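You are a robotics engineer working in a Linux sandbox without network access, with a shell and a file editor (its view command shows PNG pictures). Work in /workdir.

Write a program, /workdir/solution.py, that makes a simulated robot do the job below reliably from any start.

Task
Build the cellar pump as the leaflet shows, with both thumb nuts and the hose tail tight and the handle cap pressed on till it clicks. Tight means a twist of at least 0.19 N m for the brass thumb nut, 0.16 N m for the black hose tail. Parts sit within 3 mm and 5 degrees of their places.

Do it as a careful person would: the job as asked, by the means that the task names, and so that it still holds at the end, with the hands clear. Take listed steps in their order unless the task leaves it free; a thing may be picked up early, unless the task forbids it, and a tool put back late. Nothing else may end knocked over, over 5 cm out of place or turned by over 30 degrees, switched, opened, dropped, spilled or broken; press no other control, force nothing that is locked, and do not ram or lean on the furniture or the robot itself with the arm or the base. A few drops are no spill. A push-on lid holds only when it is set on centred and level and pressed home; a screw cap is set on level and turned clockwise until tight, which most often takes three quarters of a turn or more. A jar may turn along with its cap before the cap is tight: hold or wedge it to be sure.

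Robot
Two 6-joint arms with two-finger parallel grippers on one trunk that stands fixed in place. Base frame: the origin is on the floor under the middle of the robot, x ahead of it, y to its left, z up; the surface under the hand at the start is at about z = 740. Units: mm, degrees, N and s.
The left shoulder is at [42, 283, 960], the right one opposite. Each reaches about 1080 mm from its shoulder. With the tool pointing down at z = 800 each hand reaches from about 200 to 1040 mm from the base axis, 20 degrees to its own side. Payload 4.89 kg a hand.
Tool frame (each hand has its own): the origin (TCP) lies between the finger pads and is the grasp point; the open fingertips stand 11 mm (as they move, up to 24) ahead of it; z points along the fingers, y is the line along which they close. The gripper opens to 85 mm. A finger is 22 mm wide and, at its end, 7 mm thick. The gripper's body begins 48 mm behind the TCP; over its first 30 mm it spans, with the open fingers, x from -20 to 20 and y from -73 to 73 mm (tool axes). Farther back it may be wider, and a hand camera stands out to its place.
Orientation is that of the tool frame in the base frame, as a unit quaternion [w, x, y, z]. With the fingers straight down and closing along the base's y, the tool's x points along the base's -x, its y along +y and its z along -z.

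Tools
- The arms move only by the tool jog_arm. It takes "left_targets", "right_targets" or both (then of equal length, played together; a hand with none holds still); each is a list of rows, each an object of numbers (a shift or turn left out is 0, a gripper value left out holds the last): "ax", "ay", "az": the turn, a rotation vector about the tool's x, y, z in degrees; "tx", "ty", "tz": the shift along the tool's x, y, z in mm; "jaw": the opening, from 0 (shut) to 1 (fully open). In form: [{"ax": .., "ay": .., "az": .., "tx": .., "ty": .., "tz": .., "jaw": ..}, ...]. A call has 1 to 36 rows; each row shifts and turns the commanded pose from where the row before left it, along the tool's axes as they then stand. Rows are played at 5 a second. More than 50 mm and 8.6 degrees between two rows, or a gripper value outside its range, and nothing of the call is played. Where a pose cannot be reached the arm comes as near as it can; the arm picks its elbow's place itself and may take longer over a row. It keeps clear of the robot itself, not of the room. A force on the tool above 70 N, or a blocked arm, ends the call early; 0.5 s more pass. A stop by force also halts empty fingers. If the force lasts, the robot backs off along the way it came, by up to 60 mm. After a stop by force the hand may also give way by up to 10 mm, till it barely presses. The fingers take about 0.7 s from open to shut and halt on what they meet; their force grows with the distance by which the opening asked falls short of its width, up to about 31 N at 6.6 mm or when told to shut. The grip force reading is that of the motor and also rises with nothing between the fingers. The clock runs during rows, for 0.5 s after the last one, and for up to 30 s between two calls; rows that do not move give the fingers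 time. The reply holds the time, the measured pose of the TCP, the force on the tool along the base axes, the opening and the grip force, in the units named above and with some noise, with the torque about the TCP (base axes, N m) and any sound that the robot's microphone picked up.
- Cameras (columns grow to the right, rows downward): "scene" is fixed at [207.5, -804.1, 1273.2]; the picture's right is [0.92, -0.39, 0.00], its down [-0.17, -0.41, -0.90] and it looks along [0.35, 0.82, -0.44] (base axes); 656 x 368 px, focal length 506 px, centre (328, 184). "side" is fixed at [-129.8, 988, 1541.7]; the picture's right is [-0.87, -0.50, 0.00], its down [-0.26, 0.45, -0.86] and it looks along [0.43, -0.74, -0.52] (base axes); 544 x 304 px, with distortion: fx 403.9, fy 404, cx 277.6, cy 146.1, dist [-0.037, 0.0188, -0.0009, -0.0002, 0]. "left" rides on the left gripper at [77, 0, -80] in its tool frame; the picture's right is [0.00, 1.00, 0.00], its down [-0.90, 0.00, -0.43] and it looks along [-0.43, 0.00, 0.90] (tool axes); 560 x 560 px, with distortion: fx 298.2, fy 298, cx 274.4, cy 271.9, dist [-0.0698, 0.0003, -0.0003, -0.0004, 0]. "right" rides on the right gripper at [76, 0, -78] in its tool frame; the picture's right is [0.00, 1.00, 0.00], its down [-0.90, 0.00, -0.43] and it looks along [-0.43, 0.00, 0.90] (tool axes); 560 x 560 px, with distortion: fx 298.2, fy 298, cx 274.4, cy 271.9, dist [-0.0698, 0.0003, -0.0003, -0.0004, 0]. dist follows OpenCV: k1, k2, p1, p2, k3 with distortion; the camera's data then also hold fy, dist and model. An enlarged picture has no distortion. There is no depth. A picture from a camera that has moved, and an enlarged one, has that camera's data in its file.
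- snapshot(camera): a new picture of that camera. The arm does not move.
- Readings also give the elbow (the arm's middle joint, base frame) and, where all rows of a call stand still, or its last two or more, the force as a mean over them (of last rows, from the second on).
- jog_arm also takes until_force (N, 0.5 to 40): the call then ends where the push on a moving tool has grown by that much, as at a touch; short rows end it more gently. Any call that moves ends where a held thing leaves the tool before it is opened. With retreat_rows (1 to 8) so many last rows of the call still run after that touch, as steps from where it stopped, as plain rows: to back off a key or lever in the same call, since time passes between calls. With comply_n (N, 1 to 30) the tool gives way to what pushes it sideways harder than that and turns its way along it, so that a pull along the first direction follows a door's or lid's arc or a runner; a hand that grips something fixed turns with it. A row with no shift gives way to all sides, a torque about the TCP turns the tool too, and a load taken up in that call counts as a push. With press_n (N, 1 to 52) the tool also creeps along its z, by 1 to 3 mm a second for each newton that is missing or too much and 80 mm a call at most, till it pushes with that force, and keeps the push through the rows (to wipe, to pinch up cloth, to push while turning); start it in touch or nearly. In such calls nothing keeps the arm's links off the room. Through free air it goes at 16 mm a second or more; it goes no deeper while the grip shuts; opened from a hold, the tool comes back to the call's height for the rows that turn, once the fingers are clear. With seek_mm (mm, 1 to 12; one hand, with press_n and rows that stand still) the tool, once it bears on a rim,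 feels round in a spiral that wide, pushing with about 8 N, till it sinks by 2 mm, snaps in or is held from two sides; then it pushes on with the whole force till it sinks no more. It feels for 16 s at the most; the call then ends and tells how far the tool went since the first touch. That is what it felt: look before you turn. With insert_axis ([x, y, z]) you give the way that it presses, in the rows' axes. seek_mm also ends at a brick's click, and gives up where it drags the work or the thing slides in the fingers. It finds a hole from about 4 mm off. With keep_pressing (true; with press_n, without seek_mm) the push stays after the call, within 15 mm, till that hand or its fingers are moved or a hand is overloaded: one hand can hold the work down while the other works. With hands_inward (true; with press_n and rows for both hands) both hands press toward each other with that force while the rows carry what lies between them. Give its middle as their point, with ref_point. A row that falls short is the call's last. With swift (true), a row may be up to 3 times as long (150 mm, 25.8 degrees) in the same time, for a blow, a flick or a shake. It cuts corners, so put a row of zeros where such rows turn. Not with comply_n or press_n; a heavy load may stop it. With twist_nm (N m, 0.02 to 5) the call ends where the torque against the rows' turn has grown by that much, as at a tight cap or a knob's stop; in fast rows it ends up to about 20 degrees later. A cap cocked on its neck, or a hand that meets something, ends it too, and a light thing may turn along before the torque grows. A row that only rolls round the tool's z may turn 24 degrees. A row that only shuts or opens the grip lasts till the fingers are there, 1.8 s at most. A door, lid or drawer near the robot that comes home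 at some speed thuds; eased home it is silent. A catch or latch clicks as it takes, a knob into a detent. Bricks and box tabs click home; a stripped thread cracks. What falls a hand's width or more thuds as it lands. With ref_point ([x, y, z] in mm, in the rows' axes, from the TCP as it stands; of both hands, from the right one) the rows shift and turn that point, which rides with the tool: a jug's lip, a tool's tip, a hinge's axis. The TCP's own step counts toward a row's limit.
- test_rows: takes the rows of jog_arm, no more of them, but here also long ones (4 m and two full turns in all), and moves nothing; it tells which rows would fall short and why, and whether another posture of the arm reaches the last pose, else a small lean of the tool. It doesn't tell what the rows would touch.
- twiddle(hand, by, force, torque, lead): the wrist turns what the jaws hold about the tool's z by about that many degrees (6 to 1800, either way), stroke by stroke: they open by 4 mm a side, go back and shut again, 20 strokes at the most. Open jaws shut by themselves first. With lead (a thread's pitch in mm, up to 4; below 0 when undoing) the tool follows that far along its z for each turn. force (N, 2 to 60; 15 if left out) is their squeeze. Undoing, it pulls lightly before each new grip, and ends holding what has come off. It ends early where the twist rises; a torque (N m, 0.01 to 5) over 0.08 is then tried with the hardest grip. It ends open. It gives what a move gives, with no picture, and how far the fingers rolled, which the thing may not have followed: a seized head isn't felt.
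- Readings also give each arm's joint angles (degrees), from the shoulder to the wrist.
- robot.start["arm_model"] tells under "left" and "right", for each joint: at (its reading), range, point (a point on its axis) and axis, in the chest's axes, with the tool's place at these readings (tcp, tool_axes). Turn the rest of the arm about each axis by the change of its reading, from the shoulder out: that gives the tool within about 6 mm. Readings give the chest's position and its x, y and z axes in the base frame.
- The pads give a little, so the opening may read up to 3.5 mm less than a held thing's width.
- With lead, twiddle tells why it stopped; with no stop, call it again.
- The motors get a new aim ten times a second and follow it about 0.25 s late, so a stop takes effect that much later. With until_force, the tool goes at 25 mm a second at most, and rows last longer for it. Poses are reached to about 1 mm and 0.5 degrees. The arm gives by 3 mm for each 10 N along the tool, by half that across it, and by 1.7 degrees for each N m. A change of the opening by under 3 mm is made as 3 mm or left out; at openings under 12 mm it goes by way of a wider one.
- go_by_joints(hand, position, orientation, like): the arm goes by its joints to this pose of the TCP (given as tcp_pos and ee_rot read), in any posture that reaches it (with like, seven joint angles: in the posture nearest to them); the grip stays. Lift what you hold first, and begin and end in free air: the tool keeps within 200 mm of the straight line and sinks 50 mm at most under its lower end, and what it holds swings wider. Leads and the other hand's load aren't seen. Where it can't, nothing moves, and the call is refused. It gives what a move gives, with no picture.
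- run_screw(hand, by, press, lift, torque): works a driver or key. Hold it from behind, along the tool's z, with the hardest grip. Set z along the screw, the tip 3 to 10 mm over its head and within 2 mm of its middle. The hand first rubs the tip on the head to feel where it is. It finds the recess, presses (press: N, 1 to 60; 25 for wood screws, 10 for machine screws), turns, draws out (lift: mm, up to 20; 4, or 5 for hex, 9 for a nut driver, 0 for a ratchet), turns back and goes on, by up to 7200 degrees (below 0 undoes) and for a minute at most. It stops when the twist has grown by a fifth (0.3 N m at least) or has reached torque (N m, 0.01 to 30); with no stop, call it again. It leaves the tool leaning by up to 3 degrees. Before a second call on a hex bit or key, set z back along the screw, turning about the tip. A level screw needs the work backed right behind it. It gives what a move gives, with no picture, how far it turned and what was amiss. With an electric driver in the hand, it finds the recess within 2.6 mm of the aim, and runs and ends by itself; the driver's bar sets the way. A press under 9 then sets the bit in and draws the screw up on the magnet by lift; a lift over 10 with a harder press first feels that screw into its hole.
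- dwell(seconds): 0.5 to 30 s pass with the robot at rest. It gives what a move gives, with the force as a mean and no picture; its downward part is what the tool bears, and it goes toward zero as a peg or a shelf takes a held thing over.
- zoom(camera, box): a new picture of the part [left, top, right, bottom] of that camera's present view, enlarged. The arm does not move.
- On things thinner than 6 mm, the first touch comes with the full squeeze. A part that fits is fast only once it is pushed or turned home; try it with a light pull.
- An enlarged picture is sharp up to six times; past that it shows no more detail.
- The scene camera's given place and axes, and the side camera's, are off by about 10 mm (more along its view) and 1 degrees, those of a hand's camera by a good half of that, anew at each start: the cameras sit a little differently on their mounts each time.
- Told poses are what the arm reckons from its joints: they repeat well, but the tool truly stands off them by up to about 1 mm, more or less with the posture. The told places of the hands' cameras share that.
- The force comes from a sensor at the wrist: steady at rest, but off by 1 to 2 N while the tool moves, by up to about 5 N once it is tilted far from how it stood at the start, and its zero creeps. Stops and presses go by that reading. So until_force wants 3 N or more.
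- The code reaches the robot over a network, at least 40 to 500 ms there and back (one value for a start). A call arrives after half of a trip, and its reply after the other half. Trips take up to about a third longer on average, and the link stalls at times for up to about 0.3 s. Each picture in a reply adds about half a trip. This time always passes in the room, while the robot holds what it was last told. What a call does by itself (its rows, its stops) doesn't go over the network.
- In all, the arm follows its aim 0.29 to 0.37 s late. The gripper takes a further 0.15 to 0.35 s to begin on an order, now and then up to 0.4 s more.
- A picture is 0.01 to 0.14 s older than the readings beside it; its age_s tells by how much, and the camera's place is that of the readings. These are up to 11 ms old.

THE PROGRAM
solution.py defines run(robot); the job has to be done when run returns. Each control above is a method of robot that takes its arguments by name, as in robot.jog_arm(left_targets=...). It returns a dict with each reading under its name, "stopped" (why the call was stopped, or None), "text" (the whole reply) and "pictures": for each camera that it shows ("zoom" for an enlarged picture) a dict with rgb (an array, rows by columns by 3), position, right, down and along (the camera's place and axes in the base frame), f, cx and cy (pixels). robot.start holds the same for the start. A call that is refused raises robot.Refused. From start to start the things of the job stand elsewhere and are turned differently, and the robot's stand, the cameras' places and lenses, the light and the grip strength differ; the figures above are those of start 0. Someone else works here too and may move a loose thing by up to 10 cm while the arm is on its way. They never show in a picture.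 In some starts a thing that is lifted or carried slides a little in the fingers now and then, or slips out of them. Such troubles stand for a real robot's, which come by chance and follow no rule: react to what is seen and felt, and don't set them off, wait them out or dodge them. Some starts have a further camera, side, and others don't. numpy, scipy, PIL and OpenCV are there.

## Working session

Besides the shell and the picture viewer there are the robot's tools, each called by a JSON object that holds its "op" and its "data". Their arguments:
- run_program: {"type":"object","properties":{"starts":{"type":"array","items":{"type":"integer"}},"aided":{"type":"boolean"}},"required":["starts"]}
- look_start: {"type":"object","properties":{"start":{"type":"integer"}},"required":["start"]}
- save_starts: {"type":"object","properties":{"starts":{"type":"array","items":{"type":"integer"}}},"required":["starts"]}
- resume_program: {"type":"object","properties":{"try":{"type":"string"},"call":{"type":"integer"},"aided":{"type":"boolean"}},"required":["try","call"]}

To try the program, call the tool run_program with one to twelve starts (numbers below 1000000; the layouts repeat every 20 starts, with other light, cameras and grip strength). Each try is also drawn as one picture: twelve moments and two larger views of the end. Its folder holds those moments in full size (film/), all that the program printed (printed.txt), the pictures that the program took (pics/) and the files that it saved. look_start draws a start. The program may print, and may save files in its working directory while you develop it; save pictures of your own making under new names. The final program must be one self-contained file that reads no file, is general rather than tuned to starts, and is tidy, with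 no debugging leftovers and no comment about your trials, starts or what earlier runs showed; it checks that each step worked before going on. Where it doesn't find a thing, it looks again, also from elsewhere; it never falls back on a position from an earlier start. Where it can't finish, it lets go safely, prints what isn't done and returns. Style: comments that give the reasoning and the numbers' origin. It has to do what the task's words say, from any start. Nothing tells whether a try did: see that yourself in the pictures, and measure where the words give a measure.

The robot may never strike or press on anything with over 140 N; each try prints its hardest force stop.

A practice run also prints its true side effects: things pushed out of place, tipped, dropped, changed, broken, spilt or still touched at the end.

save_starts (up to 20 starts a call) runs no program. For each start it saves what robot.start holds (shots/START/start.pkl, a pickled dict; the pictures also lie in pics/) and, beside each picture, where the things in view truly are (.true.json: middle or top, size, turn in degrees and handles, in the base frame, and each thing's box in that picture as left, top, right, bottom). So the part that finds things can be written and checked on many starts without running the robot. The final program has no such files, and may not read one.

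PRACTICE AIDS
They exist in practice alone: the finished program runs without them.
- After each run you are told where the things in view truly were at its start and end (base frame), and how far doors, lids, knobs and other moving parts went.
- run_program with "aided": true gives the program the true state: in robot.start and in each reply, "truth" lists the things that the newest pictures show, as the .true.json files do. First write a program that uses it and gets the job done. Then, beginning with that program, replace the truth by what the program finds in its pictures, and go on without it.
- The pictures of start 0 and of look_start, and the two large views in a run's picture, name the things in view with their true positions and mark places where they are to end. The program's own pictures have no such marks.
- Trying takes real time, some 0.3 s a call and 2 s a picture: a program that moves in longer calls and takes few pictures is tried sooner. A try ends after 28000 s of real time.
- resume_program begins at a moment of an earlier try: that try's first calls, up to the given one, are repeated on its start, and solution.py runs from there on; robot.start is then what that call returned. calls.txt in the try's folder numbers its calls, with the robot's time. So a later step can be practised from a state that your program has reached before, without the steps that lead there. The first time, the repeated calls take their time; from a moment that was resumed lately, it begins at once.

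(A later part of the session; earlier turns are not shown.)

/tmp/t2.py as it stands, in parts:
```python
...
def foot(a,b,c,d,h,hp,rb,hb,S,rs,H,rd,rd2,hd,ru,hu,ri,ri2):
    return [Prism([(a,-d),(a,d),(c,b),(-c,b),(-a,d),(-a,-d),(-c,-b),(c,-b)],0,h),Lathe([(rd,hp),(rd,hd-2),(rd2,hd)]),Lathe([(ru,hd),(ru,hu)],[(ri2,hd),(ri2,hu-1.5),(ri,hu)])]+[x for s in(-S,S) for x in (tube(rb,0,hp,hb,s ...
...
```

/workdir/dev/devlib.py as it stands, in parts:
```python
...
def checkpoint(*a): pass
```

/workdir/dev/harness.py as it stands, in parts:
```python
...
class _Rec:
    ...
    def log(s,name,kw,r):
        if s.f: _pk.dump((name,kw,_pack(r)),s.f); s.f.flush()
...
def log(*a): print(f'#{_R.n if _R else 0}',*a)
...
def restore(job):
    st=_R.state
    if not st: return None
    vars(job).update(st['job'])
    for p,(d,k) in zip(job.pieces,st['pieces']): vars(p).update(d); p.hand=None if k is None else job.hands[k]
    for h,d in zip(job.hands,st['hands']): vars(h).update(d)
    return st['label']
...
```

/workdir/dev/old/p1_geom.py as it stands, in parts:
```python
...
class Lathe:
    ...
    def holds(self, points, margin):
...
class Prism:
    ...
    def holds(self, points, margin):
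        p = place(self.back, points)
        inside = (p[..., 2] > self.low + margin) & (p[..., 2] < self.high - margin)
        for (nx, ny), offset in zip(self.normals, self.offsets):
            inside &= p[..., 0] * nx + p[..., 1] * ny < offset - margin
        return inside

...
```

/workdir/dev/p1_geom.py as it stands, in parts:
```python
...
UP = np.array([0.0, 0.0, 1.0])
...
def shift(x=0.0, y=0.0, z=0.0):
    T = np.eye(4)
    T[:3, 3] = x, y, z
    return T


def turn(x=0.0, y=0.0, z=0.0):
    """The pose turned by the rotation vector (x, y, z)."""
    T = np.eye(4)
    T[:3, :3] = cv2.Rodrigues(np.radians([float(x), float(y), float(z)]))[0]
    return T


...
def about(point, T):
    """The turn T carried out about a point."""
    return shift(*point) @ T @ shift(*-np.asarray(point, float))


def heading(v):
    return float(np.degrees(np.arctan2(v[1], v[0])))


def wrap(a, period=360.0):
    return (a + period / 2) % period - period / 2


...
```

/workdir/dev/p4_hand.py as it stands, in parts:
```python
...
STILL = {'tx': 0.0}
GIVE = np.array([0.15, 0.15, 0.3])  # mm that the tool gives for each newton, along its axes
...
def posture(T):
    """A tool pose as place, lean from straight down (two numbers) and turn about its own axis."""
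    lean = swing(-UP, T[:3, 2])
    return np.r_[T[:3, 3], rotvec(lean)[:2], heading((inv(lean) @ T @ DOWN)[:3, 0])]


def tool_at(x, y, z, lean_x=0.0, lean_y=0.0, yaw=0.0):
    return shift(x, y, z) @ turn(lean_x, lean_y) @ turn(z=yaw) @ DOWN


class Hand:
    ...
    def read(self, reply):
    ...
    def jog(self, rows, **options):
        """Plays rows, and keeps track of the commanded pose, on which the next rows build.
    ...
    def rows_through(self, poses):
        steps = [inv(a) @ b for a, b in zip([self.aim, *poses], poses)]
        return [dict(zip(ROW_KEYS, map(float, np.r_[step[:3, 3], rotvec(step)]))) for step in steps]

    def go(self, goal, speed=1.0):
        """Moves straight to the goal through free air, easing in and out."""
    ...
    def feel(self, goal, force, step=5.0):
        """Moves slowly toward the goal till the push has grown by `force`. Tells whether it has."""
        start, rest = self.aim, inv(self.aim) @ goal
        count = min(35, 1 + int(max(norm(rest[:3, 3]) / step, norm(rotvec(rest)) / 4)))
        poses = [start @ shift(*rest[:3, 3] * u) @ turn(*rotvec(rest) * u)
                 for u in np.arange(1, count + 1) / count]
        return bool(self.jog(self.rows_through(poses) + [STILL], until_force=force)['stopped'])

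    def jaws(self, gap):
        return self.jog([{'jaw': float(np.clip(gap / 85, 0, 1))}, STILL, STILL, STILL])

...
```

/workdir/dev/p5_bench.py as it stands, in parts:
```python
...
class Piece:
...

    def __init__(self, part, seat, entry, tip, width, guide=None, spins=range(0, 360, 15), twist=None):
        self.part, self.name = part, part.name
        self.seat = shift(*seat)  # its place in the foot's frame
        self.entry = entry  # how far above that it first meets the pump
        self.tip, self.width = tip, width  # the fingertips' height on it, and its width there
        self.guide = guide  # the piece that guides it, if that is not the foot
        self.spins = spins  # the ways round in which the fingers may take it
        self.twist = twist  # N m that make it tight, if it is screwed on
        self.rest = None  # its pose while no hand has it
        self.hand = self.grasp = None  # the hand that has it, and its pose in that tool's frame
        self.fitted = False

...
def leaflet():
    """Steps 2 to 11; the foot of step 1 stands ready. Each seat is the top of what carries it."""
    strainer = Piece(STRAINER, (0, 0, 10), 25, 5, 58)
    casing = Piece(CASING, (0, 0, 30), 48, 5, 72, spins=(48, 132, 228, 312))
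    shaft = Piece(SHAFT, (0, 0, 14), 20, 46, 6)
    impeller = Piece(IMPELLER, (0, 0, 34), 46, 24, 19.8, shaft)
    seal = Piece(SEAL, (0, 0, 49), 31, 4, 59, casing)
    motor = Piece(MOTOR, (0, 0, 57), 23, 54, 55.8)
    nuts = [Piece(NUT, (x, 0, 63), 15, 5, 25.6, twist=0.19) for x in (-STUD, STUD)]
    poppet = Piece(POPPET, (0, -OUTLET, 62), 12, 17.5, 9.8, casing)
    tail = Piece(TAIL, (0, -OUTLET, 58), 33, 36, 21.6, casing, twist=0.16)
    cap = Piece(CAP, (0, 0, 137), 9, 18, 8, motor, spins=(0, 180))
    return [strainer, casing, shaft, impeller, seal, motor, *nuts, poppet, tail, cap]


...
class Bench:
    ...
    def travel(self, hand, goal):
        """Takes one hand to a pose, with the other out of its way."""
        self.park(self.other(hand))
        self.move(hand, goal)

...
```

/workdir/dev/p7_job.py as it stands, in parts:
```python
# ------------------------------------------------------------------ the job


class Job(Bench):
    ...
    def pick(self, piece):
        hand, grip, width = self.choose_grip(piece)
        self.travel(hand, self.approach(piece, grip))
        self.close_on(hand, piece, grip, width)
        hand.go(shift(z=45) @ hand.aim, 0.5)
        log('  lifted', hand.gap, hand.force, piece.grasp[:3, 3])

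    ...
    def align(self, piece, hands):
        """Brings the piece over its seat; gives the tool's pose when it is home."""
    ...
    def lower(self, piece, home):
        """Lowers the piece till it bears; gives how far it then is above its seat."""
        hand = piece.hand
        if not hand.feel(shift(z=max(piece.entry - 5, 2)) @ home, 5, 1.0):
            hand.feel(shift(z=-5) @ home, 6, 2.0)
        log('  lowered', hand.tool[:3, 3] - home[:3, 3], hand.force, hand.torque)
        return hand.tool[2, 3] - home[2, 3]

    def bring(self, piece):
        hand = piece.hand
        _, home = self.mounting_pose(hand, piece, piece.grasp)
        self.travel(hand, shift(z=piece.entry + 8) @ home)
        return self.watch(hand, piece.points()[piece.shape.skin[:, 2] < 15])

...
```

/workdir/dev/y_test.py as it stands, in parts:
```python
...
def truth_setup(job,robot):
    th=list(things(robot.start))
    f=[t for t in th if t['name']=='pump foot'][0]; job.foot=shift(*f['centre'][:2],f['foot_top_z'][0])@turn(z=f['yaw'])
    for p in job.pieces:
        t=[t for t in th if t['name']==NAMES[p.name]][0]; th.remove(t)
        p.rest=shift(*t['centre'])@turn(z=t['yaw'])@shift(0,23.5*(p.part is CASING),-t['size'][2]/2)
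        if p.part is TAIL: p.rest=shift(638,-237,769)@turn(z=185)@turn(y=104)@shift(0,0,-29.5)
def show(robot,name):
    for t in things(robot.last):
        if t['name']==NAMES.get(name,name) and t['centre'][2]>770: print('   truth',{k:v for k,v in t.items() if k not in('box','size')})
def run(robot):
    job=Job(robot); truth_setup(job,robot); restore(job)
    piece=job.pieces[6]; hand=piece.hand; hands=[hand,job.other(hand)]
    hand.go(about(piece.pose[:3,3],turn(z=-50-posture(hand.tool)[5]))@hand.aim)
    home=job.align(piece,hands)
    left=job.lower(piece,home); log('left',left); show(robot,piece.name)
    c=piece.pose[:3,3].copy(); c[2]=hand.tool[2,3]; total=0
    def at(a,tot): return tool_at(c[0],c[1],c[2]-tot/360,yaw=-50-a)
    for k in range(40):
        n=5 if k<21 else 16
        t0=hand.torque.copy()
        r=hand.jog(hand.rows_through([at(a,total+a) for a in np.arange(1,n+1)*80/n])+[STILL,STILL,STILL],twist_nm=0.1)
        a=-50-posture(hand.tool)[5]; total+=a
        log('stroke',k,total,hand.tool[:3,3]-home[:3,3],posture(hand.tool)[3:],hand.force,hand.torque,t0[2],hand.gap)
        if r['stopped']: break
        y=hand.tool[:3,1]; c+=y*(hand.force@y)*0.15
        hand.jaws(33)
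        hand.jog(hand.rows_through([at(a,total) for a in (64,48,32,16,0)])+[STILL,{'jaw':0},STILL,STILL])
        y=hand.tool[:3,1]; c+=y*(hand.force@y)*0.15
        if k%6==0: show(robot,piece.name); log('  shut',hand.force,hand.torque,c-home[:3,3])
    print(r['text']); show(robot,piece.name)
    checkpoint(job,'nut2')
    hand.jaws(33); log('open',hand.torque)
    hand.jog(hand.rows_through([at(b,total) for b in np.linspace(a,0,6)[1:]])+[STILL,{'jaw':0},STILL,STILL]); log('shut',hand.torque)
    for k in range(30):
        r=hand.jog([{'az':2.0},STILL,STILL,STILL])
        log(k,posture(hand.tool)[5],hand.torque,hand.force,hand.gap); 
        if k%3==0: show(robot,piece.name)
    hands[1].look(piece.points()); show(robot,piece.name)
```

```bash
cd /workdir; cut -c1-200 runs/013_start4/printed.txt | grep -v 'survey\|^left_\|^right_' | head -90
```

```text
#224   measure thumb nut [-66.13  -0.45  83.96] [0.01 0.08] 39.65 [0.59 0.59]
#224   off [ 0.47 -0.09  0.04] 0 0.08 grasp [ 0.82  0.14 28.77] [-0.   -0.01 -1.  ]
#227   lowered [-0.51  0.15  5.26] [ 0.1 -0.2  0.6] [0.07 0.02 0.03]
#227 left 5.26
   truth {'name': 'brass thumb nut', 'centre': [660.0, 71.0, 829.0], 'yaw': 160.0, 'tilt': 0, 'foot_top_z': [821.0, 837.0]}
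#228 stroke 0 80.1 [-1.71  0.15  4.96] [   0.1     0.05 -130.1 ] [-3.2 -0.9  0.2] [0.04 0.2  0.05] 0.03 26.1
   truth {'name': 'brass thumb nut', 'centre': [660.0, 71.0, 829.0], 'yaw': 80.0, 'tilt': 0, 'foot_top_z': [821.0, 837.0]}
#230   shut [ 0.4  0.6 -0.2] [ 0.01 -0.06  0.02] [-1.44  0.98  5.26]
#231 stroke 1 160.04 [-1.11  1.05  4.76] [  -0.15    0.31 -129.95] [ 0.8 -0.7 -0.4] [0.08 0.04 0.02] 0.02 25.5
#234 stroke 2 240.14 [-1.31  0.75  4.86] [  -0.06   -0.15 -130.1 ] [-0.2 -0.6 -0.4] [ 0.1  -0.02  0.03] 0.04 25.5
#237 stroke 3 320.09 [-1.31  0.75  4.66] [   0.06    0.15 -129.95] [ 0.  -0.5 -0.1] [0.06 0.01 0.02] 0.03 26.1
#240 stroke 4 400.29 [-1.31  0.55  4.46] [   0.11    0.3  -130.2 ] [-3.3 -0.6  0. ] [-0.02 -0.09  0.02] 0.03 25.5
#243 stroke 5 480.49 [-0.91  1.35  4.56] [   0.05   -0.1  -130.2 ] [2.9 0.2 0. ] [ 0.07 -0.03  0.05] 0.02 25.5
#246 stroke 6 560.43 [-1.31  1.25  3.56] [  -0.05    0.1  -129.95] [0.2 0.4 0.1] [-0.01  0.01  0.04] 0.04 26.1
   truth {'name': 'brass thumb nut', 'centre': [660.0, 71.0, 827.0], 'yaw': -40.0, 'tilt': 0, 'foot_top_z': [819.0, 835.0]}
#248   shut [-0.2 -0.6 -0.2] [ 0.11 -0.09  0.03] [-1.51  0.64  5.26]
#249 stroke 7 640.38 [-1.81  0.45  3.86] [   0.1     0.05 -129.95] [-0.7 -0.6 -0.3] [ 0.09 -0.04  0.02] 0.03 25.5
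#252 stroke 8 720.33 [-1.61  0.65  3.76] [   0.      0.   -129.95] [-0.4 -0.4 -0.1] [ 0.06 -0.09  0.04] 0.03 25.5
#255 stroke 9 800.42 [-1.41  0.75  2.46] [  -0.05    0.1  -130.1 ] [ 0.1 -0.2 -0.2] [0.08 0.14 0.05] 0.01 26.1
#258 stroke 10 880.37 [-1.51  0.55  2.86] [  -0.15    0.06 -129.95] [-0.6 -0.3 -0.2] [ 0.06 -0.03  0.02] 0.04 25.5
#261 stroke 11 960.21 [-1.51  0.75  2.76] [  -0.05    0.1  -129.84] [-0.8 -0.5  0.4] [ 0.08 -0.07  0.03] 0.03 25.5
#264 stroke 12 1040.52 [-1.51  0.75  2.56] [   0.21    0.1  -130.31] [ 3.2  0.2 -0.1] [ 0.09 -0.03  0.04] 0.02 26.1
   truth {'name': 'brass thumb nut', 'centre': [660.0, 71.0, 826.0], 'yaw': -160.0, 'tilt': 0, 'foot_top_z': [818.0, 834.0]}
#266   shut [-1.  -0.7  0. ] [ 0.04 -0.09  0.03] [-1.52  0.29  5.26]
#267 stroke 13 1120.46 [-1.51  0.75  2.46] [  -0.15    0.06 -129.95] [-0.2  0.1 -0.6] [0.01 0.01 0.02] 0.03 25.5
#270 stroke 14 1200.56 [-2.01  0.15  2.46] [   0.1     0.05 -130.1 ] [-1.   0.4  0.2] [-0.04 -0.04  0.01] 0.04 25.5
#273 stroke 15 1280.66 [-2.01  0.55  2.16] [   0.16    0.2  -130.1 ] [-1.1  0.2 -0.4] [-0.01 -0.09  0.01] 0.03 26.1
#276 stroke 16 1360.6 [-1.91  0.75  2.06] [   0.      0.   -129.95] [-0.4 -0.1 -0.1] [0.05 0.02 0.02] 0.04 25.5
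#279 stroke 17 1440.7 [-1.81  0.65  1.06] [  -0.1    -0.05 -130.1 ] [-0.6  0.6 -0.5] [-0.07 -0.04  0.02] 0.06 25.5
#282 stroke 18 1520.65 [-1.71  0.75  1.36] [  -0.05    0.1  -129.95] [ 0.3 -0.2 -0.3] [0.04 0.06 0.  ] 0.05 26.1
   truth {'name': 'brass thumb nut', 'centre': [660.0, 71.0, 825.0], 'yaw': 79.0, 'tilt': 0, 'foot_top_z': [817.0, 833.0]}
#284   shut [-0.6 -0.9 -0.1] [ 0.03 -0.02  0.03] [-1.89  0.55  5.26]
#285 stroke 19 1600.59 [-1.81  0.75  1.26] [  -0.05    0.1  -129.95] [-0.5  0.3 -0.1] [-0.02 -0.03  0.03] 0.03 25.5
#288 stroke 20 1680.43 [-1.91  0.75  0.86] [   0.05   -0.1  -129.84] [-0.4 -0.8 -0.6] [ 0.09  0.02 -0.01] 0.06 25.2
#291 stroke 21 1760.53 [-1.91  0.65  0.86] [   0.16    0.2  -130.1 ] [ 0.4 -0.6 -0.4] [0.06 0.06 0.04] 0.04 26.1
#294 stroke 22 1840.48 [-1.81  0.65 -0.44] [  -0.05    0.1  -129.95] [-0.6 -0.5 -0.5] [ 0.07 -0.06  0.04] 0.04 25.5
#297 stroke 23 1920.57 [-1.91  0.55  0.06] [  -0.05    0.1  -130.1 ] [-0.3  0.  -0.4] [ 0.04 -0.05  0.04] 0.05 25.2
#300 stroke 24 2000.52 [-1.81  0.65 -0.04] [  -0.2     0.16 -129.95] [-0.6 -0.1 -0.4] [ 0.02 -0.06  0.02] 0.02 26.1
   truth {'name': 'brass thumb nut', 'centre': [660.0, 71.0, 823.0], 'yaw': -42.0, 'tilt': 0, 'foot_top_z': [815.0, 831.0]}
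#302   shut [-0.2 -0.2 -0.4] [ 0.09 -0.04  0.04] [-1.79  0.71  5.26]
#303 stroke 25 2080.46 [-1.71  0.75 -0.14] [   0.1     0.05 -129.95] [ 0.  -0.2 -0.1] [0.04 0.02 0.03] 0.04 25.5
#306 stroke 26 2160.41 [-1.81  0.65 -0.24] [   0.1     0.05 -129.95] [-0.5 -0.3 -0.6] [ 0.03 -0.04  0.03] 0.05 25.2
#309 stroke 27 2240.36 [-1.91  0.85 -1.04] [   0.      0.   -129.95] [-1.  -0.2 -0.2] [ 0.05 -0.12  0.03] 0.05 26.1
#312 stroke 28 2320.3 [-1.91  0.95 -1.14] [  -0.05    0.1  -129.95] [-0.5 -0.5 -0.2] [ 0.07 -0.03  0.04] 0.03 25.5
#315 stroke 29 2400.5 [-2.01  0.85 -0.94] [  -0.05    0.1  -130.2 ] [-1.9  2.7 -0.3] [ 0.02 -0.06  0.04] 0.04 25.2
#318 stroke 30 2480.7 [-2.01  0.95 -1.34] [   0.15   -0.06 -130.2 ] [ 1.9  0.  -0.4] [ 0.1  -0.1   0.06] 0.04 26.1
   truth {'name': 'brass thumb nut', 'centre': [659.0, 71.0, 822.0], 'yaw': -163.0, 'tilt': 0, 'foot_top_z': [814.0, 830.0]}
#320   shut [-0.7 -0.9 -0.2] [ 0.1  -0.05  0.03] [-2.06  0.98  5.26]
#321 stroke 31 2560.55 [-2.01  0.85 -1.44] [   0.16    0.2  -129.84] [-0.5 -0.2 -1.1] [ 0.02 -0.07  0.04] 0.03 25.5
#324 stroke 32 2640.49 [-2.11  1.15 -2.04] [  -0.26    0.01 -129.95] [-0.6 -0.8 -0.3] [ 0.1  -0.08  0.05] 0.05 25.2
#327 stroke 33 2720.44 [-2.31  0.85 -1.94] [  -0.1    -0.05 -129.95] [-0.3  0.1 -0.4] [-0.02 -0.02  0.04] 0.05 26.1
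   [330] jog_arm stopped in row 13 (left hand): the torque grew by the amount asked; the commanded pose is now the measured one
#330 stroke 34 2778.42 [-2.31  0.95 -2.14] [   0.04   -0.25 -107.98] [-0.3 -0.3 -0.2] [ 0.04 -0.05 -0.08] 0.04 25.5
t: 731.3
left joints allow a turn about the tool's z of: [80.0, -260.0]
chest position: [0.2, -0.1, 960.1]
chest axes: [[1.0, 0.0, 0.0], [0.0, 1.0, 0.0], [0.0, 0.0, 1.0]]
stopped in row 13 (left hand): the torque grew by the amount asked; the commanded pose is now the measured one
   truth {'name': 'brass thumb nut', 'centre': [659.0, 71.0, 821.0], 'yaw': -100.0, 'tilt': 0, 'foot_top_z': [813.0, 829.0]}
#### checkpoint nut2 call 330 cpu 3.35
#331 open [ 0.03 -0.07  0.03]
#332 shut [ 0.02 -0.04  0.02]
#333 0 -51.59 [ 0.02 -0.07  0.06] [-0.4  0.  -0.3] 25.5
   truth {'name': 'brass thumb nut', 'centre': [659.0, 71.0, 821.0], 'yaw': -100.0, 'tilt': 0, 'foot_top_z': [813.0, 829.0]}
#334 1 -53.75 [ 0.03 -0.04  0.06] [-0.3  0.7  0.1] 25.2
#335 2 -55.79 [-0.02 -0.03  0.09] [-0.1  0.7 -0.1] 25.2
#336 3 -57.39 [ 0.04 -0.06  0.07] [-0.4 -0.3 -0.2] 25.2
   truth {'name': 'brass thumb nut', 'centre': [659.0, 71.0, 821.0], 'yaw': -106.0, 'tilt': 0, 'foot_top_z': [813.0, 829.0]}
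#337 4 -59.33 [ 0.01 -0.03  0.06] [-0.4 -0.1 -0.4] 25.2
#338 5 -61.34 [ 0.04 -0.08  0.07] [-0.8 -0.3 -0.5] 25.2
#339 6 -63.44 [ 0.06 -0.06  0.06] [-0.6 -0.6 -0.6] 25.2
   truth {'name': 'brass thumb nut', 'centre': [659.0, 71.0, 821.0], 'yaw': -111.0, 'tilt': 0, 'foot_top_z': [813.0, 829.0]}
#340 7 -65.35 [ 0.11 -0.06  0.07] [-0.3 -0.8 -0.6] 25.2
#341 8 -67.57 [ 0.07 -0.01  0.07] [-0.3 -0.6 -0.9] 25.2
#342 9 -69.48 [ 0.02 -0.06  0.07] [-0.8 -0.2 -0.2] 25.2
   truth {'name': 'brass thumb nut', 'centre': [659.0, 71.0, 821.0], 'yaw': -117.0, 'tilt': 0, 'foot_top_z': [813.0, 829.0]}
#343 10 -71.61 [ 0.05 -0.06  0.08] [-0.6 -0.4 -0.3] 25.2
#344 11 -73.58 [ 0.   -0.02  0.13] [-0.4 -0.1 -0.3] 25.2
#345 12 -75.46 [ 0.01 -0.02  0.11] [-0.3 -0.2 -0.8] 25.2
   truth {'name': 'brass thumb nut', 'centre': [659.0, 71.0, 821.0], 'yaw': -121.0, 'tilt': 0, 'foot_top_z': [813.0, 829.0]}
#346 13 -77.41 [ 0.02 -0.06  0.1 ] [-0.6 -0.2 -0.5] 25.2
#347 14 -79.29 [0.08 0.02 0.11] [ 0.  -0.5 -0.8] 25.2
#348 15 -81.56 [0.07 0.01 0.1 ] [ 0.  -0.6 -0.7] 25.2
   truth {'name': 'brass thumb nut', 'centre': [659.0, 71.0, 821.0], 'yaw': -126.0, 'tilt': 0, 'foot_top_z': [813.0, 829.0]}
#349 16 -83.51 [0.07 0.01 0.1 ] [-0.1 -0.5 -1. ] 25.2
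#350 17 -85.54 [ 0.08 -0.06  0.11] [-0.4 -0.6 -0.7] 25.2
#351 18 -87.57 [ 0.1  -0.01  0.1 ] [-0.1 -0.5 -0.5] 25.2
   truth {'name': 'brass thumb nut', 'centre': [659.0, 71.0, 821.0], 'yaw': -131.0, 'tilt': 0, 'foot_top_z': [813.0, 829.0]}
#352 19 -89.35 [0.04 0.   0.1 ] [-0.1 -0.2 -0.3] 25.2
#353 20 -91.62 [ 0.05 -0.03  0.13] [-0.3 -0.4  0. ] 25.2
```

```bash
cd /workdir/dev
python3 - <<'E'
s=open('p7_job.py').read()
s=s.replace('''

def run(robot):
    pass
''','''

def run(robot):
    pass
''')
s=s.replace('''# ------------------------------------------------------------------ the job
''','''# ------------------------------------------------------------------ screwing by hand


class Screwing:
    """A hand that turns a piece on its thread, stroke by stroke, as the motor beside it leaves
    the fingers only 40 degrees either way from broadside."""

    STROKE = 80.0

    def __init__(self, hand, piece, grip_point, broadside):
        self.hand, self.piece = hand, piece
        self.point = np.array(grip_point, float)  # the TCP's place, on the thread's axis
        self.first = broadside + self.STROKE / 2  # the tool's yaw where a stroke begins
        self.idle = []  # the twist sensor's readings while nothing is being turned
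        self.turned = 0.0

    def pose(self, done, lower=0.0):
        return tool_at(*self.point - UP * lower, yaw=self.first - done)

    @property
    def done(self):
        return wrap(self.first - posture(self.hand.tool)[5])

    def centre(self):
        """Shifts the axis to where the fingers feel no push from the side."""
        across = self.hand.tool[:3, 1]
        self.point += across * (self.hand.force @ across) * GIVE[1] * 0.8

    def regrip(self):
        hand = self.hand
        back = [self.pose(done) for done in np.linspace(self.done, 0, 6)[1:]]
        hand.jog([{'jaw': (self.piece.width + 7) / 85}, *hand.rows_through(back), STILL, {'jaw': 0.0}, STILL, STILL])
        self.centre()
        self.idle.append(hand.torque[2])

    def turn_by(self, most, step, limit):
        """Turns clockwise by `most` degrees or to the stroke's end, or till the twist has grown
        by `limit`. Gives the twist that it then holds."""
        if self.done > self.STROKE - 4 or not self.idle:
            self.regrip()
        start, sink = self.done, self.piece.pitch / 360
        most = min(most, self.STROKE - start)
        poses = [self.pose(start + by, by * sink) for by in np.linspace(0, most, int(np.ceil(most / step)) + 1)[1:]]
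        reply = self.hand.jog(self.hand.rows_through(poses) + [STILL] * 3, twist_nm=limit)
        self.turned += self.done - start
        self.point[2] -= (self.done - start) * sink
        self.centre()
        twist = self.hand.torque[2] - np.median(self.idle[-7:])
        log('  turned', self.turned, self.done, 'twist', twist, self.hand.force, self.hand.gap, self.hand.tool[2, 3])
        return limit if reply['stopped'] else twist

    def run_down(self, most):
        """Turns briskly till `most` degrees are done in all, or till it begins to bind."""
        while self.turned < most - 3:
            if self.turn_by(most - self.turned, 10, 0.12) > 0.07:
                return True
        return False

    def tighten(self, twist):
        """Goes on in steps of 5 degrees till two readings running show that much twist."""
        enough = 0
        for _ in range(150):
            enough = enough + 1 if self.turn_by(2 if enough else 5, 2.5, twist + 0.2) >= twist else 0
            if enough == 2:
                return True
        return False


# ------------------------------------------------------------------ the job
''')
open('p7_job.py','w').write(s)
s=open('p5_bench.py').read()
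s=s.replace("spins=range(0, 360, 15), twist=None):","spins=range(0, 360, 15), twist=None, pitch=None):")
s=s.replace("        self.twist = twist  # N m that make it tight, if it is screwed on\n","        self.twist, self.pitch = twist, pitch  # if it is screwed on: N m that make it tight, mm a turn\n")
s=s.replace("twist=0.19)","twist=0.19, pitch=1.0)").replace("twist=0.16)","twist=0.16, pitch=2.0)")
open('p5_bench.py','w').write(s)
s=open('y_test.py').read()
a=s.index('def run(robot)')
s=s[:a]+'''def showall(robot):
    for n in ('thumb nut','motor','casing'): show(robot,n)
def start_thread(job,piece):
    hand=piece.hand
    hands=job.bring(piece)
    out=job.foot@piece.seat; mid=heading(job.foot[:3,3]-out[:3,3])
    hand.go(about(piece.pose[:3,3],turn(z=mid+40-posture(hand.tool)[5]))@hand.aim)
    home=job.align(piece,hands)
    left=job.lower(piece,home); log('left',left)
    return Screwing(hand,piece,[*piece.pose[:2,3],hand.tool[2,3]],mid),hands
def letgo(job,sc):
    p=sc.piece; p.rest=job.foot@p.seat; sc.hand.jaws(p.width+8); p.hand=None; p.fitted=True
    sc.hand.go(sc.pose(40)); sc.hand.go(shift(z=30)@sc.pose(40))
def again(job,sc):
    job.travel(sc.hand,shift(z=30)@sc.pose(40)); sc.hand.feel(sc.pose(40),6); sc.regrip()
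def run(robot):
    job=Job(robot); truth_setup(job,robot); restore(job)
    n1,n2=job.pieces[6:8]
    a,hands=start_thread(job,n1); a.run_down(2160); letgo(job,a); showall(robot)
    job.pick(n2)
    b,hands=start_thread(job,n2); b.run_down(4000); showall(robot); b.tighten(0.26); showall(robot); letgo(job,b)
    again(job,a); a.run_down(4000); a.tighten(0.26); showall(robot); letgo(job,a)
    again(job,b); b.tighten(0.26); showall(robot); letgo(job,b)
    checkpoint(job,'nuts')
    again(job,b); b.tighten(0.7); showall(robot); letgo(job,b)
'''
open('y_test.py','w').write(s)
E
cd /workdir; python3 dev/build.py resume 011 nut
```

```text
resume at 011_start4 call 221
1246 lines
```

{"op": "resume_program", "data": {"try": "011_start4", "call": 221, "aided": true}}

```text
start 4: the program ran to its end; ended at 1355 s after 384 calls; force stops 0; side effects: none; picture: runs/014_start4/film.png
truly, at the start (base frame, mm): slotted strainer ring middle [548.0, 177.0, 762.0], turned -96.0 degrees; yellow pump casing middle [754.0, 271.0, 774.0], turned -178.0 degrees; white ceramic shaft middle [595.0, -145.0, 785.0], turned -90.0 degrees; red impeller middle [674.0, -124.0, 773.0], turned 159.0 degrees; blue sealing ring middle [793.0, 155.0, 765.0], turned -90.0 degrees; pump motor middle [830.0, -314.0, 796.0], turned -111.0 degrees; green valve poppet middle [549.0, -205.0, 766.0], turned -156.0 degrees; brass thumb nut middle [831.0, 58.0, 760.0], turned -155.0 degrees; brass thumb nut middle [800.0, -27.0, 760.0], turned -90.0 degrees; black hose tail middle [638.0, -232.0, 769.0], turned -172.0 degrees; yellow handle cap middle [831.0, -141.0, 774.0], turned 95.0 degrees; pump foot middle [660.0, 5.0, 791.0], turned -90.0 degrees; pump work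 board middle [700.0, 5.0, 759.0], turned -90.0 degrees; pump leaflet middle [972.0, 5.0, 873.0], turned -90.0 degrees
truly, at the end (base frame, mm): slotted strainer ring middle [660.0, 4.0, 772.0], turned -62.0 degrees; yellow pump casing middle [637.0, 5.0, 804.0], turned -92.0 degrees; pump motor middle [660.0, 4.0, 853.0], turned -92.0 degrees; green valve poppet middle [548.0, -205.0, 766.0], turned -156.0 degrees; brass thumb nut middle [662.0, 70.0, 823.0], turned 134.0 degrees; brass thumb nut middle [657.0, -62.0, 823.0], turned -57.0 degrees; black hose tail middle [638.0, -237.0, 769.0], turned -128.0 degrees; yellow handle cap middle [830.0, -141.0, 774.0], turned 95.0 degrees; pump foot middle [660.0, 4.0, 791.0], turned -92.0 degrees; pump work board middle [700.0, 5.0, 759.0], turned -90.0 degrees; pump leaflet middle [972.0, 5.0, 873.0], turned -90.0 degrees
1.4 1. ] 25.5 840.6
#571   turned 2951.37 44.95 twist 0.07 [-1.5 -0.5  1. ] 25.2 840.4
#572   turned 2956.24 49.83 twist 0.15 [1.8 0.8 3.6] 25.2 840.3
#573   turned 2960.96 54.55 twist 0.29 [-2.   1.7  3.9] 25.5 840.1
#574   turned 2966.05 59.64 twist 0.19 [-0.5 -0.2  2.6] 25.5 839.8
#575   turned 2970.85 64.44 twist 0.16 [-0.1 -0.4  0.3] 26.1 839.6
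#576   turned 2975.75 69.34 twist 0.12 [2.  0.2 0.5] 25.5 839.6
#577   turned 2980.98 74.57 twist 0.01 [0.2 0.1 0.1] 25.5 839.6
#578   turned 2986.1 79.69 twist 0.17 [-1.4  0.4  0.1] 24.9 839.7
#580   turned 2990.82 4.98 twist 0.11 [2.5 1.7 0.8] 26.1 840.9
#581   turned 2995.69 9.85 twist 0.11 [0.1 0.8 0.3] 25.5 840.4
#582   turned 3001.1 15.26 twist -0.02 [-0.5 -0.5 -0.2] 25.5 840.2
#583   turned 3005.99 20.15 twist 0.1 [ 0.2  0.7 -0.1] 25.2 840.3
#584   turned 3010.42 24.57 twist 0.25 [-1.7 -2.   0.2] 25.5 840.4
#585   turned 3015.46 29.62 twist 0.17 [-0.6 -1.1 -0.2] 25.5 840.3
#586   turned 3020.42 34.58 twist 0.13 [-0.3  0.8 -3.3] 26.1 840.3
#587   turned 3025.53 39.69 twist 0.06 [-0.6 -0.7 -0.7] 26.1 840.4
#588   turned 3030.8 44.95 twist 0.05 [-1.1 -2.8  0. ] 25.5 840.4
#589   turned 3035.83 49.99 twist 0.2 [-1.6 -1.   0.1] 25.2 840.5
#590   turned 3040.48 54.64 twist 0.25 [-1.  -0.2  0.1] 25.2 840.5
#591   turned 3045.23 59.39 twist 0.22 [ 2.1  0.8 -1.4] 25.5 840.4
#592   turned 3050.19 64.34 twist 0.18 [ 3.   1.6 -0.5] 26.1 840.4
#593   turned 3055.18 69.34 twist 0.13 [ 2.6  0.3 -0.9] 26.1 840.3
#594   turned 3060.41 74.57 twist 0.04 [-0.7 -0.5 -3.1] 25.5 840.5
#595   turned 3065.64 79.79 twist 0.13 [-0.6 -2.3 -0.8] 25.2 840.6
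#597   turned 3070.09 4.62 twist 0.12 [-2.1  0.5  5.2] 26.1 842.7
#598   turned 3075.23 9.75 twist 0.05 [ 0.2 -0.1  5.3] 26.1 842.3
#599   turned 3080.32 14.84 twist 0.01 [0.6 0.2 3.6] 25.5 841.9
#600   turned 3085.37 19.9 twist 0.15 [1.1 0.7 3.3] 25.2 841.5
#601   turned 3089.96 24.48 twist 0.24 [1.  0.4 3. ] 25.2 841.1
#602   turned 3094.94 29.46 twist 0.15 [-1.1 -1.2  3.8] 25.5 840.5
   truth {'name': 'brass thumb nut', 'centre': [662.0, 70.0, 823.0], 'yaw': 134.0, 'tilt': 0, 'foot_top_z': [815.0, 831.0]}
   truth {'name': 'brass thumb nut', 'centre': [657.0, -62.0, 823.0], 'yaw': -57.0, 'tilt': 0, 'foot_top_z': [815.0, 831.0]}
   truth {'name': 'pump motor', 'centre': [660.0, 4.0, 853.0], 'yaw': -92.0, 'tilt': 0, 'foot_top_z': [809.0, 897.0]}
   truth {'name': 'yellow pump casing', 'centre': [637.0, 5.0, 804.0], 'yaw': -92.0, 'tilt': 0, 'foot_top_z': [782.0, 826.0]}
cpu 12.34
```

```bash
cd /workdir; cut -c1-160 runs/014_start4/printed.txt | grep -v 'survey\|^left_\|^right_' | awk 'NR<12 || NR>26' | head -170
```

```text
#223   watch [(np.float64(0.45), -50), (np.float64(0.14), -70), (np.float64(0.0), -90), (np.float64(0.0), -110), (np.float64(0.35), -130), (np.float64(0.22), -1
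#227   measure thumb nut [-66.18  -0.3   85.96] [0.21 0.23] 39.92 [0.6  0.58]
#227   off [ 0.32 -0.14 -1.96] 0 0.31 grasp [ 1.37 -0.26 28.85] [-0.   -0.01 -1.  ]
#234   lowered [-0.44  0.03  5.46] [-0.2  0.2  0.1] [ 0.02 -0.05  0.02]
#234 left 5.46
#236   turned 79.79 79.89 twist -0.01 [-0.2  0.4  0. ] 26.1 848.2
#238   turned 159.83 80.14 twist -0.0 [-0.3  0.2  0. ] 25.5 848.3
#240   turned 239.72 79.89 twist 0.0 [-0.7  0.1  0.2] 25.5 848.3
#242   turned 319.76 80.14 twist -0.01 [ 0.3 -0.5  0.1] 26.1 848.4
#244   turned 399.91 80.14 twist -0.03 [-0.3 -0.5 -0.3] 25.2 848.1
#246   turned 480.16 80.25 twist 0.03 [ 3.4  0.1 -0.5] 25.5 847.4
#278   turned 1759.93 80.04 twist 0.0 [-0.9 -0.2 -0.4] 26.1 843.7
#280   turned 1840.13 80.04 twist -0.03 [-0.4 -0.1 -0.7] 25.2 843.6
#282   turned 1920.02 79.89 twist -0.03 [-0.5 -0.6 -0.3] 25.5 843.5
#284   turned 2000.21 80.04 twist -0.02 [-0.5  0.2 -0.4] 26.1 843.6
#286   turned 2080.15 80.04 twist -0.02 [-0.6 -0.4 -0.7] 25.2 843.5
#288   turned 2160.2 79.89 twist -0.02 [-0.3 -0.3 -0.5] 25.5 842.8
   truth {'name': 'brass thumb nut', 'centre': [660.0, 71.0, 823.0], 'yaw': 162.0, 'tilt': 0, 'foot_top_z': [815.0, 831.0]}
   truth {'name': 'pump motor', 'centre': [660.0, 5.0, 853.0], 'yaw': -90.0, 'tilt': 0, 'foot_top_z': [809.0, 897.0]}
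   truth {'name': 'yellow pump casing', 'centre': [637.0, 5.0, 804.0], 'yaw': -90.0, 'tilt': 0, 'foot_top_z': [782.0, 826.0]}
#291   grip right [800.   -27.   781.14   0.     0.    -0.  ] merit 13.61 of 144
#295   measure thumb nut [ 32.62 140.13   0.21] [-0.62 -0.4 ] 0.11 [0.66]
#298   measure thumb nut [ 32.55 140.39  -0.29] [-0.3  -0.37] 0.11 [0.65 0.69]
#301   closed 26.1 [-0.6 -0.1  0.3]
#302   lifted 26.1 [-0.7 -0.4 -0.3] [-0.14  0.   28.84]
#305   watch [(np.float64(0.44), 50), (np.float64(0.13), 70), (np.float64(0.0), 90), (np.float64(0.0), 110), (np.float64(0.38), 130), (np.float64(0.19), 150)] -
#309   measure thumb nut [65.24 -0.25 86.11] [ 1.26 -0.06] -140.01 [0.57 0.53]
#309   off [ 0.27 -0.71 -2.11] 0 1.26 grasp [ 0.54 -0.02 28.4 ] [-0.02  0.01 -1.  ]
#313   lowered [-0.23  0.    5.82] [-0.9 -0.3  1.1] [ 0.1  -0.11 -0.02]
#313 left 5.82
#315   turned 80.4 80.15 twist 0.01 [2.9 1.5 0.3] 26.1 848.8
#317   turned 160.45 79.95 twist -0.03 [-0.8 -0.7  0.3] 25.5 848.7
#319   turned 240.44 80.05 twist 0.01 [-0.5 -0.6  0.6] 25.5 848.3
#321   turned 320.84 80.31 twist 0.04 [-3.3 -1.7  1.4] 26.1 848.5
#323   turned 401.1 80.05 twist 0.0 [-0.6  0.1  0.5] 25.2 848.3
#325   turned 481.39 79.95 twist -0.0 [-0.1 -0.5  0.5] 25.5 848.3
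#327   turned 561.65 80.15 twist 0.01 [-0.2 -0.3  0.5] 26.1 847.5
#329   turned 641.54 79.79 twist 0.0 [-0.5 -0.1  0.5] 25.2 847.4
#331   turned 721.63 80.15 twist -0.01 [-0.9  0.   0.1] 25.5 847.4
#333   turned 801.78 80.05 twist -0.04 [-0.8 -0.2  0.5] 26.1 847.2
#335   turned 881.78 80.15 twist -0.01 [-1.4 -0.4  0.6] 25.2 846.4
#337   turned 961.82 79.79 twist -0.03 [-0.9 -0.1  0.6] 25.5 846.3
#339   turned 1041.86 80.05 twist -0.03 [-1.3 -0.7  0.7] 26.1 846.2
#341   turned 1122.27 80.31 twist 0.02 [2.8 0.8 0.5] 25.2 846.1
#343   turned 1202.72 80.46 twist 0.0 [1.9 0.5 0.8] 25.5 845.9
#345   turned 1283.12 80.15 twist 0.01 [2.5 0.5 0.5] 26.1 845.8
#347   turned 1363.37 80.15 twist -0.01 [2.  1.1 0.8] 25.2 845.6
#349   turned 1443.62 80.05 twist -0.01 [0.4 4.  0.6] 25.5 845.4
#351   turned 1523.82 79.95 twist -0.02 [-0.7  0.   0.7] 26.1 845.3
#353   turned 1604.37 80.46 twist 0.01 [1.8 1.6 0.6] 25.2 845.2
#355   turned 1684.52 80.15 twist -0.02 [-0.9 -0.2  0.4] 25.5 844.4
#357   turned 1764.67 80.05 twist -0.03 [-0.8  0.1  0.8] 26.1 844.3
#359   turned 1844.71 79.95 twist -0.03 [-1.1  0.1  0.7] 25.5 844.1
#361   turned 1924.86 80.15 twist -0.03 [-0.5 -0.3  0.4] 25.5 843.6
#363   turned 2005.31 80.2 twist 0.0 [-0.3  0.2  0.5] 26.1 843.3
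#365   turned 2085.46 80.05 twist 0.01 [-0.8  0.   0.7] 25.2 843.4
   [367] jog_arm stopped in row 8 (right hand): the torque grew by the amount asked; the commanded pose is now the measured one
#367   turned 2145.51 59.96 twist -0.11 [-0.4  0.3  0.5] 25.5 843.2
   truth {'name': 'brass thumb nut', 'centre': [660.0, 71.0, 823.0], 'yaw': 162.0, 'tilt': 0, 'foot_top_z': [815.0, 831.0]}
   truth {'name': 'brass thumb nut', 'centre': [659.0, -61.0, 823.0], 'yaw': 61.0, 'tilt': 0, 'foot_top_z': [815.0, 831.0]}
   truth {'name': 'pump motor', 'centre': [660.0, 4.0, 853.0], 'yaw': -91.0, 'tilt': 0, 'foot_top_z': [809.0, 897.0]}
   truth {'name': 'yellow pump casing', 'centre': [637.0, 4.0, 804.0], 'yaw': -90.0, 'tilt': 0, 'foot_top_z': [782.0, 826.0]}
#368   turned 2150.06 64.5 twist 0.12 [2.3 1.8 0.6] 25.5 843.2
#369   turned 2154.73 69.18 twist 0.09 [2.8 1.2 0.2] 25.5 843.2
#370   turned 2159.45 73.9 twist 0.08 [-0.8 -0.2  0.6] 25.5 843.2
#371   turned 2164.37 78.82 twist 0.09 [-0.7  0.1  3.5] 25.5 843.2
#373   turned 2168.99 4.52 twist 0.07 [-0.9 -0.4  1.6] 26.1 842.7
#374   turned 2174.06 9.59 twist 0.07 [-1.2 -0.3  0.6] 26.1 842.7
#375   turned 2179.15 14.68 twist 0.08 [-0.9  0.   0.8] 26.1 842.7
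#376   turned 2184.37 19.9 twist 0.03 [2.9 2.  0.2] 25.5 842.6
#377   turned 2189.11 24.64 twist 0.14 [-0.9  2.9  0. ] 25.2 842.6
#378   turned 2194.18 29.71 twist 0.08 [-1.3 -0.7  0.9] 25.2 842.6
#379   turned 2199.21 34.74 twist 0.07 [-1.7 -0.5  0.4] 25.2 842.6
#380   turned 2203.99 39.52 twist 0.08 [-0.5  0.1 -2.8] 25.2 842.6
#381   turned 2208.94 44.47 twist 0.13 [-1.3 -0.4 -2.5] 25.2 842.6
#382   turned 2213.97 49.5 twist 0.12 [-1.5 -0.3 -3.3] 25.2 842.7
#383   turned 2218.86 54.39 twist 0.13 [ 2.1  1.  -0.2] 25.2 842.8
#384   turned 2223.85 59.39 twist 0.12 [-1.4 -0.5  0.1] 25.2 842.8
#385   turned 2228.81 64.34 twist 0.13 [-1.3 -0.2  0.4] 25.2 842.8
#386   turned 2234.06 69.59 twist 0.19 [ 2.   1.2 -0.8] 25.2 842.8
#387   turned 2238.88 74.41 twist 0.19 [-0.9  0.1 -0.1] 25.2 842.8
#388   turned 2243.85 79.38 twist 0.14 [-0.4 -0.4  0.5] 25.2 842.8
#390   turned 2248.67 4.98 twist 0.1 [-0.3  0.1  3.5] 26.1 844.1
#391   turned 2253.64 9.95 twist 0.08 [-0.5  0.3  2.9] 25.5 843.9
#392   turned 2259.05 15.35 twist 0.01 [1.4 1.5 3.5] 25.2 843.7
#393   turned 2263.91 20.22 twist 0.14 [0.  0.2 4. ] 25.2 843.6
#394   turned 2268.43 24.73 twist 0.22 [-1.8  1.9  4.9] 25.2 843.5
#395   turned 2273.15 29.46 twist 0.22 [2.5 1.2 2.3] 25.2 843.5
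#396   turned 2278.11 34.42 twist 0.2 [-0.9 -0.1  4.2] 25.5 843.5
#397   turned 2283.14 39.44 twist 0.17 [-0.3 -0.9  2.8] 25.5 843.4
#398   turned 2288.0 44.31 twist 0.18 [0.  0.1 2.2] 26.1 843.2
#399   turned 2293.2 49.5 twist 0.11 [-0.3 -0.1  2.8] 26.1 842.7
#400   turned 2298.25 54.55 twist 0.06 [-0.1  0.4  2.8] 25.5 842.5
#401   turned 2303.24 59.54 twist 0.08 [ 0.  -0.1  3.5] 25.2 842.3
#402   turned 2308.2 64.5 twist 0.29 [-0.7  0.4  0.9] 25.2 842.2
#403   turned 2310.2 66.51 twist 0.33 [-0.9  0.   0.6] 25.2 842.2
   truth {'name': 'brass thumb nut', 'centre': [661.0, 70.0, 823.0], 'yaw': 161.0, 'tilt': 0, 'foot_top_z': [815.0, 831.0]}
   truth {'name': 'brass thumb nut', 'centre': [658.0, -62.0, 823.0], 'yaw': -39.0, 'tilt': 0, 'foot_top_z': [815.0, 831.0]}
   truth {'name': 'pump motor', 'centre': [660.0, 4.0, 853.0], 'yaw': -91.0, 'tilt': 0, 'foot_top_z': [809.0, 897.0]}
   truth {'name': 'yellow pump casing', 'centre': [636.0, 5.0, 804.0], 'yaw': -91.0, 'tilt': 0, 'foot_top_z': [782.0, 826.0]}
   [411] jog_arm stopped in row 2 (left hand): the torque grew by the amount asked; the commanded pose is now the measured one
#411   turned 2161.07 0.87 twist -0.19 [-0.6 -0.8  0.3] 25.5 842.8
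#412   turned 2165.42 5.22 twist 0.03 [ 0.3 -0.7  0. ] 25.2 842.8
#413   turned 2169.63 9.43 twist 0.15 [ 0.2  0.  -0.3] 25.2 842.8
#414   turned 2174.0 13.8 twist 0.19 [-0.8  2.1  0.3] 25.2 842.8
#415   turned 2178.63 18.43 twist 0.17 [ 1.6  3.2 -0.4] 25.2 842.8
#416   turned 2183.47 23.27 twist 0.16 [ 3.6  0.2 -0.3] 25.2 842.8
#417   turned 2187.96 27.76 twist 0.2 [-1.6  2.5  0.2] 25.2 842.8
#418   turned 2192.85 32.65 twist 0.2 [-0.5  2.2  0. ] 25.2 842.7
#419   turned 2197.71 37.51 twist 0.24 [-0.1  0.3 -0.2] 25.2 842.7
#420   turned 2202.57 42.37 twist 0.27 [-1.1 -0.2  0.3] 25.2 842.6
#421   turned 2204.28 44.08 twist 0.26 [ 2.6  0.3 -0.7] 25.5 842.6
   truth {'name': 'brass thumb nut', 'centre': [661.0, 70.0, 823.0], 'yaw': 134.0, 'tilt': 0, 'foot_top_z': [815.0, 831.0]}
   truth {'name': 'brass thumb nut', 'centre': [658.0, -62.0, 823.0], 'yaw': -39.0, 'tilt': 0, 'foot_top_z': [815.0, 831.0]}
   truth {'name': 'pump motor', 'centre': [660.0, 4.0, 853.0], 'yaw': -91.0, 'tilt': 0, 'foot_top_z': [809.0, 897.0]}
   truth {'name': 'yellow pump casing', 'centre': [636.0, 5.0, 804.0], 'yaw': -91.0, 'tilt': 0, 'foot_top_z': [782.0, 826.0]}
#429   turned 2315.07 4.77 twist 0.15 [-2.   0.1  0.7] 25.2 842.5
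#430   turned 2319.89 9.59 twist 0.21 [-1.5  3.2 -1.9] 25.5 842.7
#431   turned 2324.67 14.37 twist 0.2 [-0.3  0.3  0.5] 26.1 842.8
#432   turned 2329.37 19.07 twist 0.15 [1.5 1.5 0.4] 26.1 842.9
#433   turned 2334.46 24.16 twist 0.08 [-1.  -0.2 -0.3] 26.1 843.1
#434   turned 2339.6 29.3 twist 0.03 [2.3 1.7 0.5] 25.5 843.1
#435   turned 2344.72 34.42 twist 0.14 [-1.1 -0.2  2.2] 25.2 843.2
#436   turned 2349.5 39.2 twist 0.27 [-1.4 -0.3  4. ] 25.5 843.0
#437   turned 2351.44 41.14 twist 0.26 [1.6 1.  2.8] 25.5 843.0
   truth {'name': 'brass thumb nut', 'centre': [661.0, 70.0, 823.0], 'yaw': 134.0, 'tilt': 0, 'foot_top_z': [815.0, 831.0]}
   truth {'name': 'brass thumb nut', 'centre': [658.0, -62.0, 823.0], 'yaw': -40.0, 'tilt': 0, 'foot_top_z': [815.0, 831.0]}
   truth {'name': 'pump motor', 'centre': [660.0, 4.0, 853.0], 'yaw': -91.0, 'tilt': 0, 'foot_top_z': [809.0, 897.0]}
   truth {'name': 'yellow pump casing', 'centre': [637.0, 5.0, 804.0], 'yaw': -91.0, 'tilt': 0, 'foot_top_z': [782.0, 826.0]}
#### checkpoint nuts call 440 cpu 9.8
#444   turned 2356.05 4.62 twist 0.2 [-0.5  0.1  2.6] 25.2 842.9
#445   turned 2360.87 9.44 twist 0.26 [0.  0.4 3.5] 25.5 842.8
#446   turned 2365.87 14.43 twist 0.2 [-1.3  0.4  1.1] 25.5 842.6
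#447   turned 2370.76 19.33 twist 0.15 [0.1 0.1 0.2] 26.1 842.6
#448   turned 2375.76 24.32 twist 0.08 [-1.2  0.   0.1] 26.1 842.5
#449   turned 2381.06 29.62 twist 0.07 [-0.2  0.2  0.5] 25.5 842.4
#450   turned 2386.34 34.9 twist 0.15 [ 0.   0.6 -0.3] 25.2 842.4
#451   turned 2390.88 39.44 twist 0.26 [-0.4  0.9  0.1] 25.5 842.4
#452   turned 2395.9 44.47 twist 0.19 [-0.4  0.2  0.1] 25.5 842.3
#453   turned 2400.78 49.34 twist 0.18 [-0.9  0.2  1.6] 26.1 842.3
#454   turned 2405.83 54.39 twist 0.15 [1.7 0.  0.6] 26.1 842.3
#455   turned 2411.08 59.64 twist 0.07 [-0.1 -0.5  0.3] 25.5 842.3
#456   turned 2416.19 64.76 twist 0.14 [-0.2  0.1  0.7] 25.2 842.4
#457   turned 2420.87 69.43 twist 0.25 [2.1 0.6 2.5] 25.2 842.3
#458   turned 2425.75 74.31 twist 0.18 [-0.9 -0.1  0.3] 25.5 842.2
#459   turned 2430.72 79.28 twist 0.2 [2.6 1.8 0.1] 26.1 842.2
#461   turned 2435.69 5.13 twist 0.16 [-0.3  0.7  0.5] 25.2 842.1
#462   turned 2440.41 9.85 twist 0.25 [-1.6 -0.3  0.9] 25.2 842.1
#463   turned 2445.5 14.94 twist 0.18 [0.1 0.7 0. ] 25.5 842.1
#464   turned 2450.62 20.06 twist 0.19 [-0.9  0.5  0.4] 26.1 842.1
#465   turned 2455.45 24.89 twist 0.15 [-0.1 -0.1  0.2] 26.1 842.1
#466   turned 2460.59 30.03 twist 0.06 [-1.6  0.3  0.7] 25.5 842.1
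#467   turned 2465.79 35.23 twist 0.12 [3.2 1.3 0.5] 25.2 842.1
#468   turned 2470.57 40.01 twist 0.26 [-0.9 -0.1  0.8] 25.2 842.1
#469   turned 2475.35 44.79 twist 0.18 [-0.4 -0.1  0.6] 25.5 842.1
#470   turned 2480.55 49.99 twist 0.19 [-0.6  1.   0.4] 26.1 842.0
#471   turned 2485.77 55.21 twist 0.13 [-0.9 -0.3  0.3] 26.1 842.0
#472   turned 2490.77 60.21 twist 0.11 [-0.9  0.2  0.6] 25.5 842.0
#473   turned 2495.98 65.42 twist 0.08 [0.  0.3 0.2] 25.2 842.0
#474   turned 2500.82 70.26 twist 0.17 [-0.6 -0.5  0.3] 25.2 842.0
#475   turned 2505.74 75.18 twist 0.27 [-1.4 -0.7  0.4] 25.5 842.0
#476   turned 2510.61 80.05 twist 0.13 [-0.5 -0.1  0.6] 26.1 842.0
#478   turned 2515.63 5.29 twist -0.01 [-0.4  0.3  0.5] 25.5 842.1
#479   turned 2520.35 10.01 twist 0.26 [-0.2  0.8  0.4] 25.2 842.1
#480   turned 2525.19 14.84 twist 0.25 [-0.6  0.1 -0.2] 25.5 842.2
#481   turned 2530.24 19.9 twist 0.2 [-1.  -0.2  1. ] 26.1 842.1
#482   turned 2534.99 24.64 twist 0.15 [1.4 1.4 2.5] 26.1 842.1
#483   turned 2539.97 29.62 twist 0.11 [-1.1 -0.1  0.6] 26.1 842.1
#484   turned 2545.25 34.9 twist 0.01 [-0.7 -0.2  0.5] 25.5 842.0
#485   turned 2550.36 40.01 twist 0.2 [-1.  -0.3  3.2] 25.2 842.0
```

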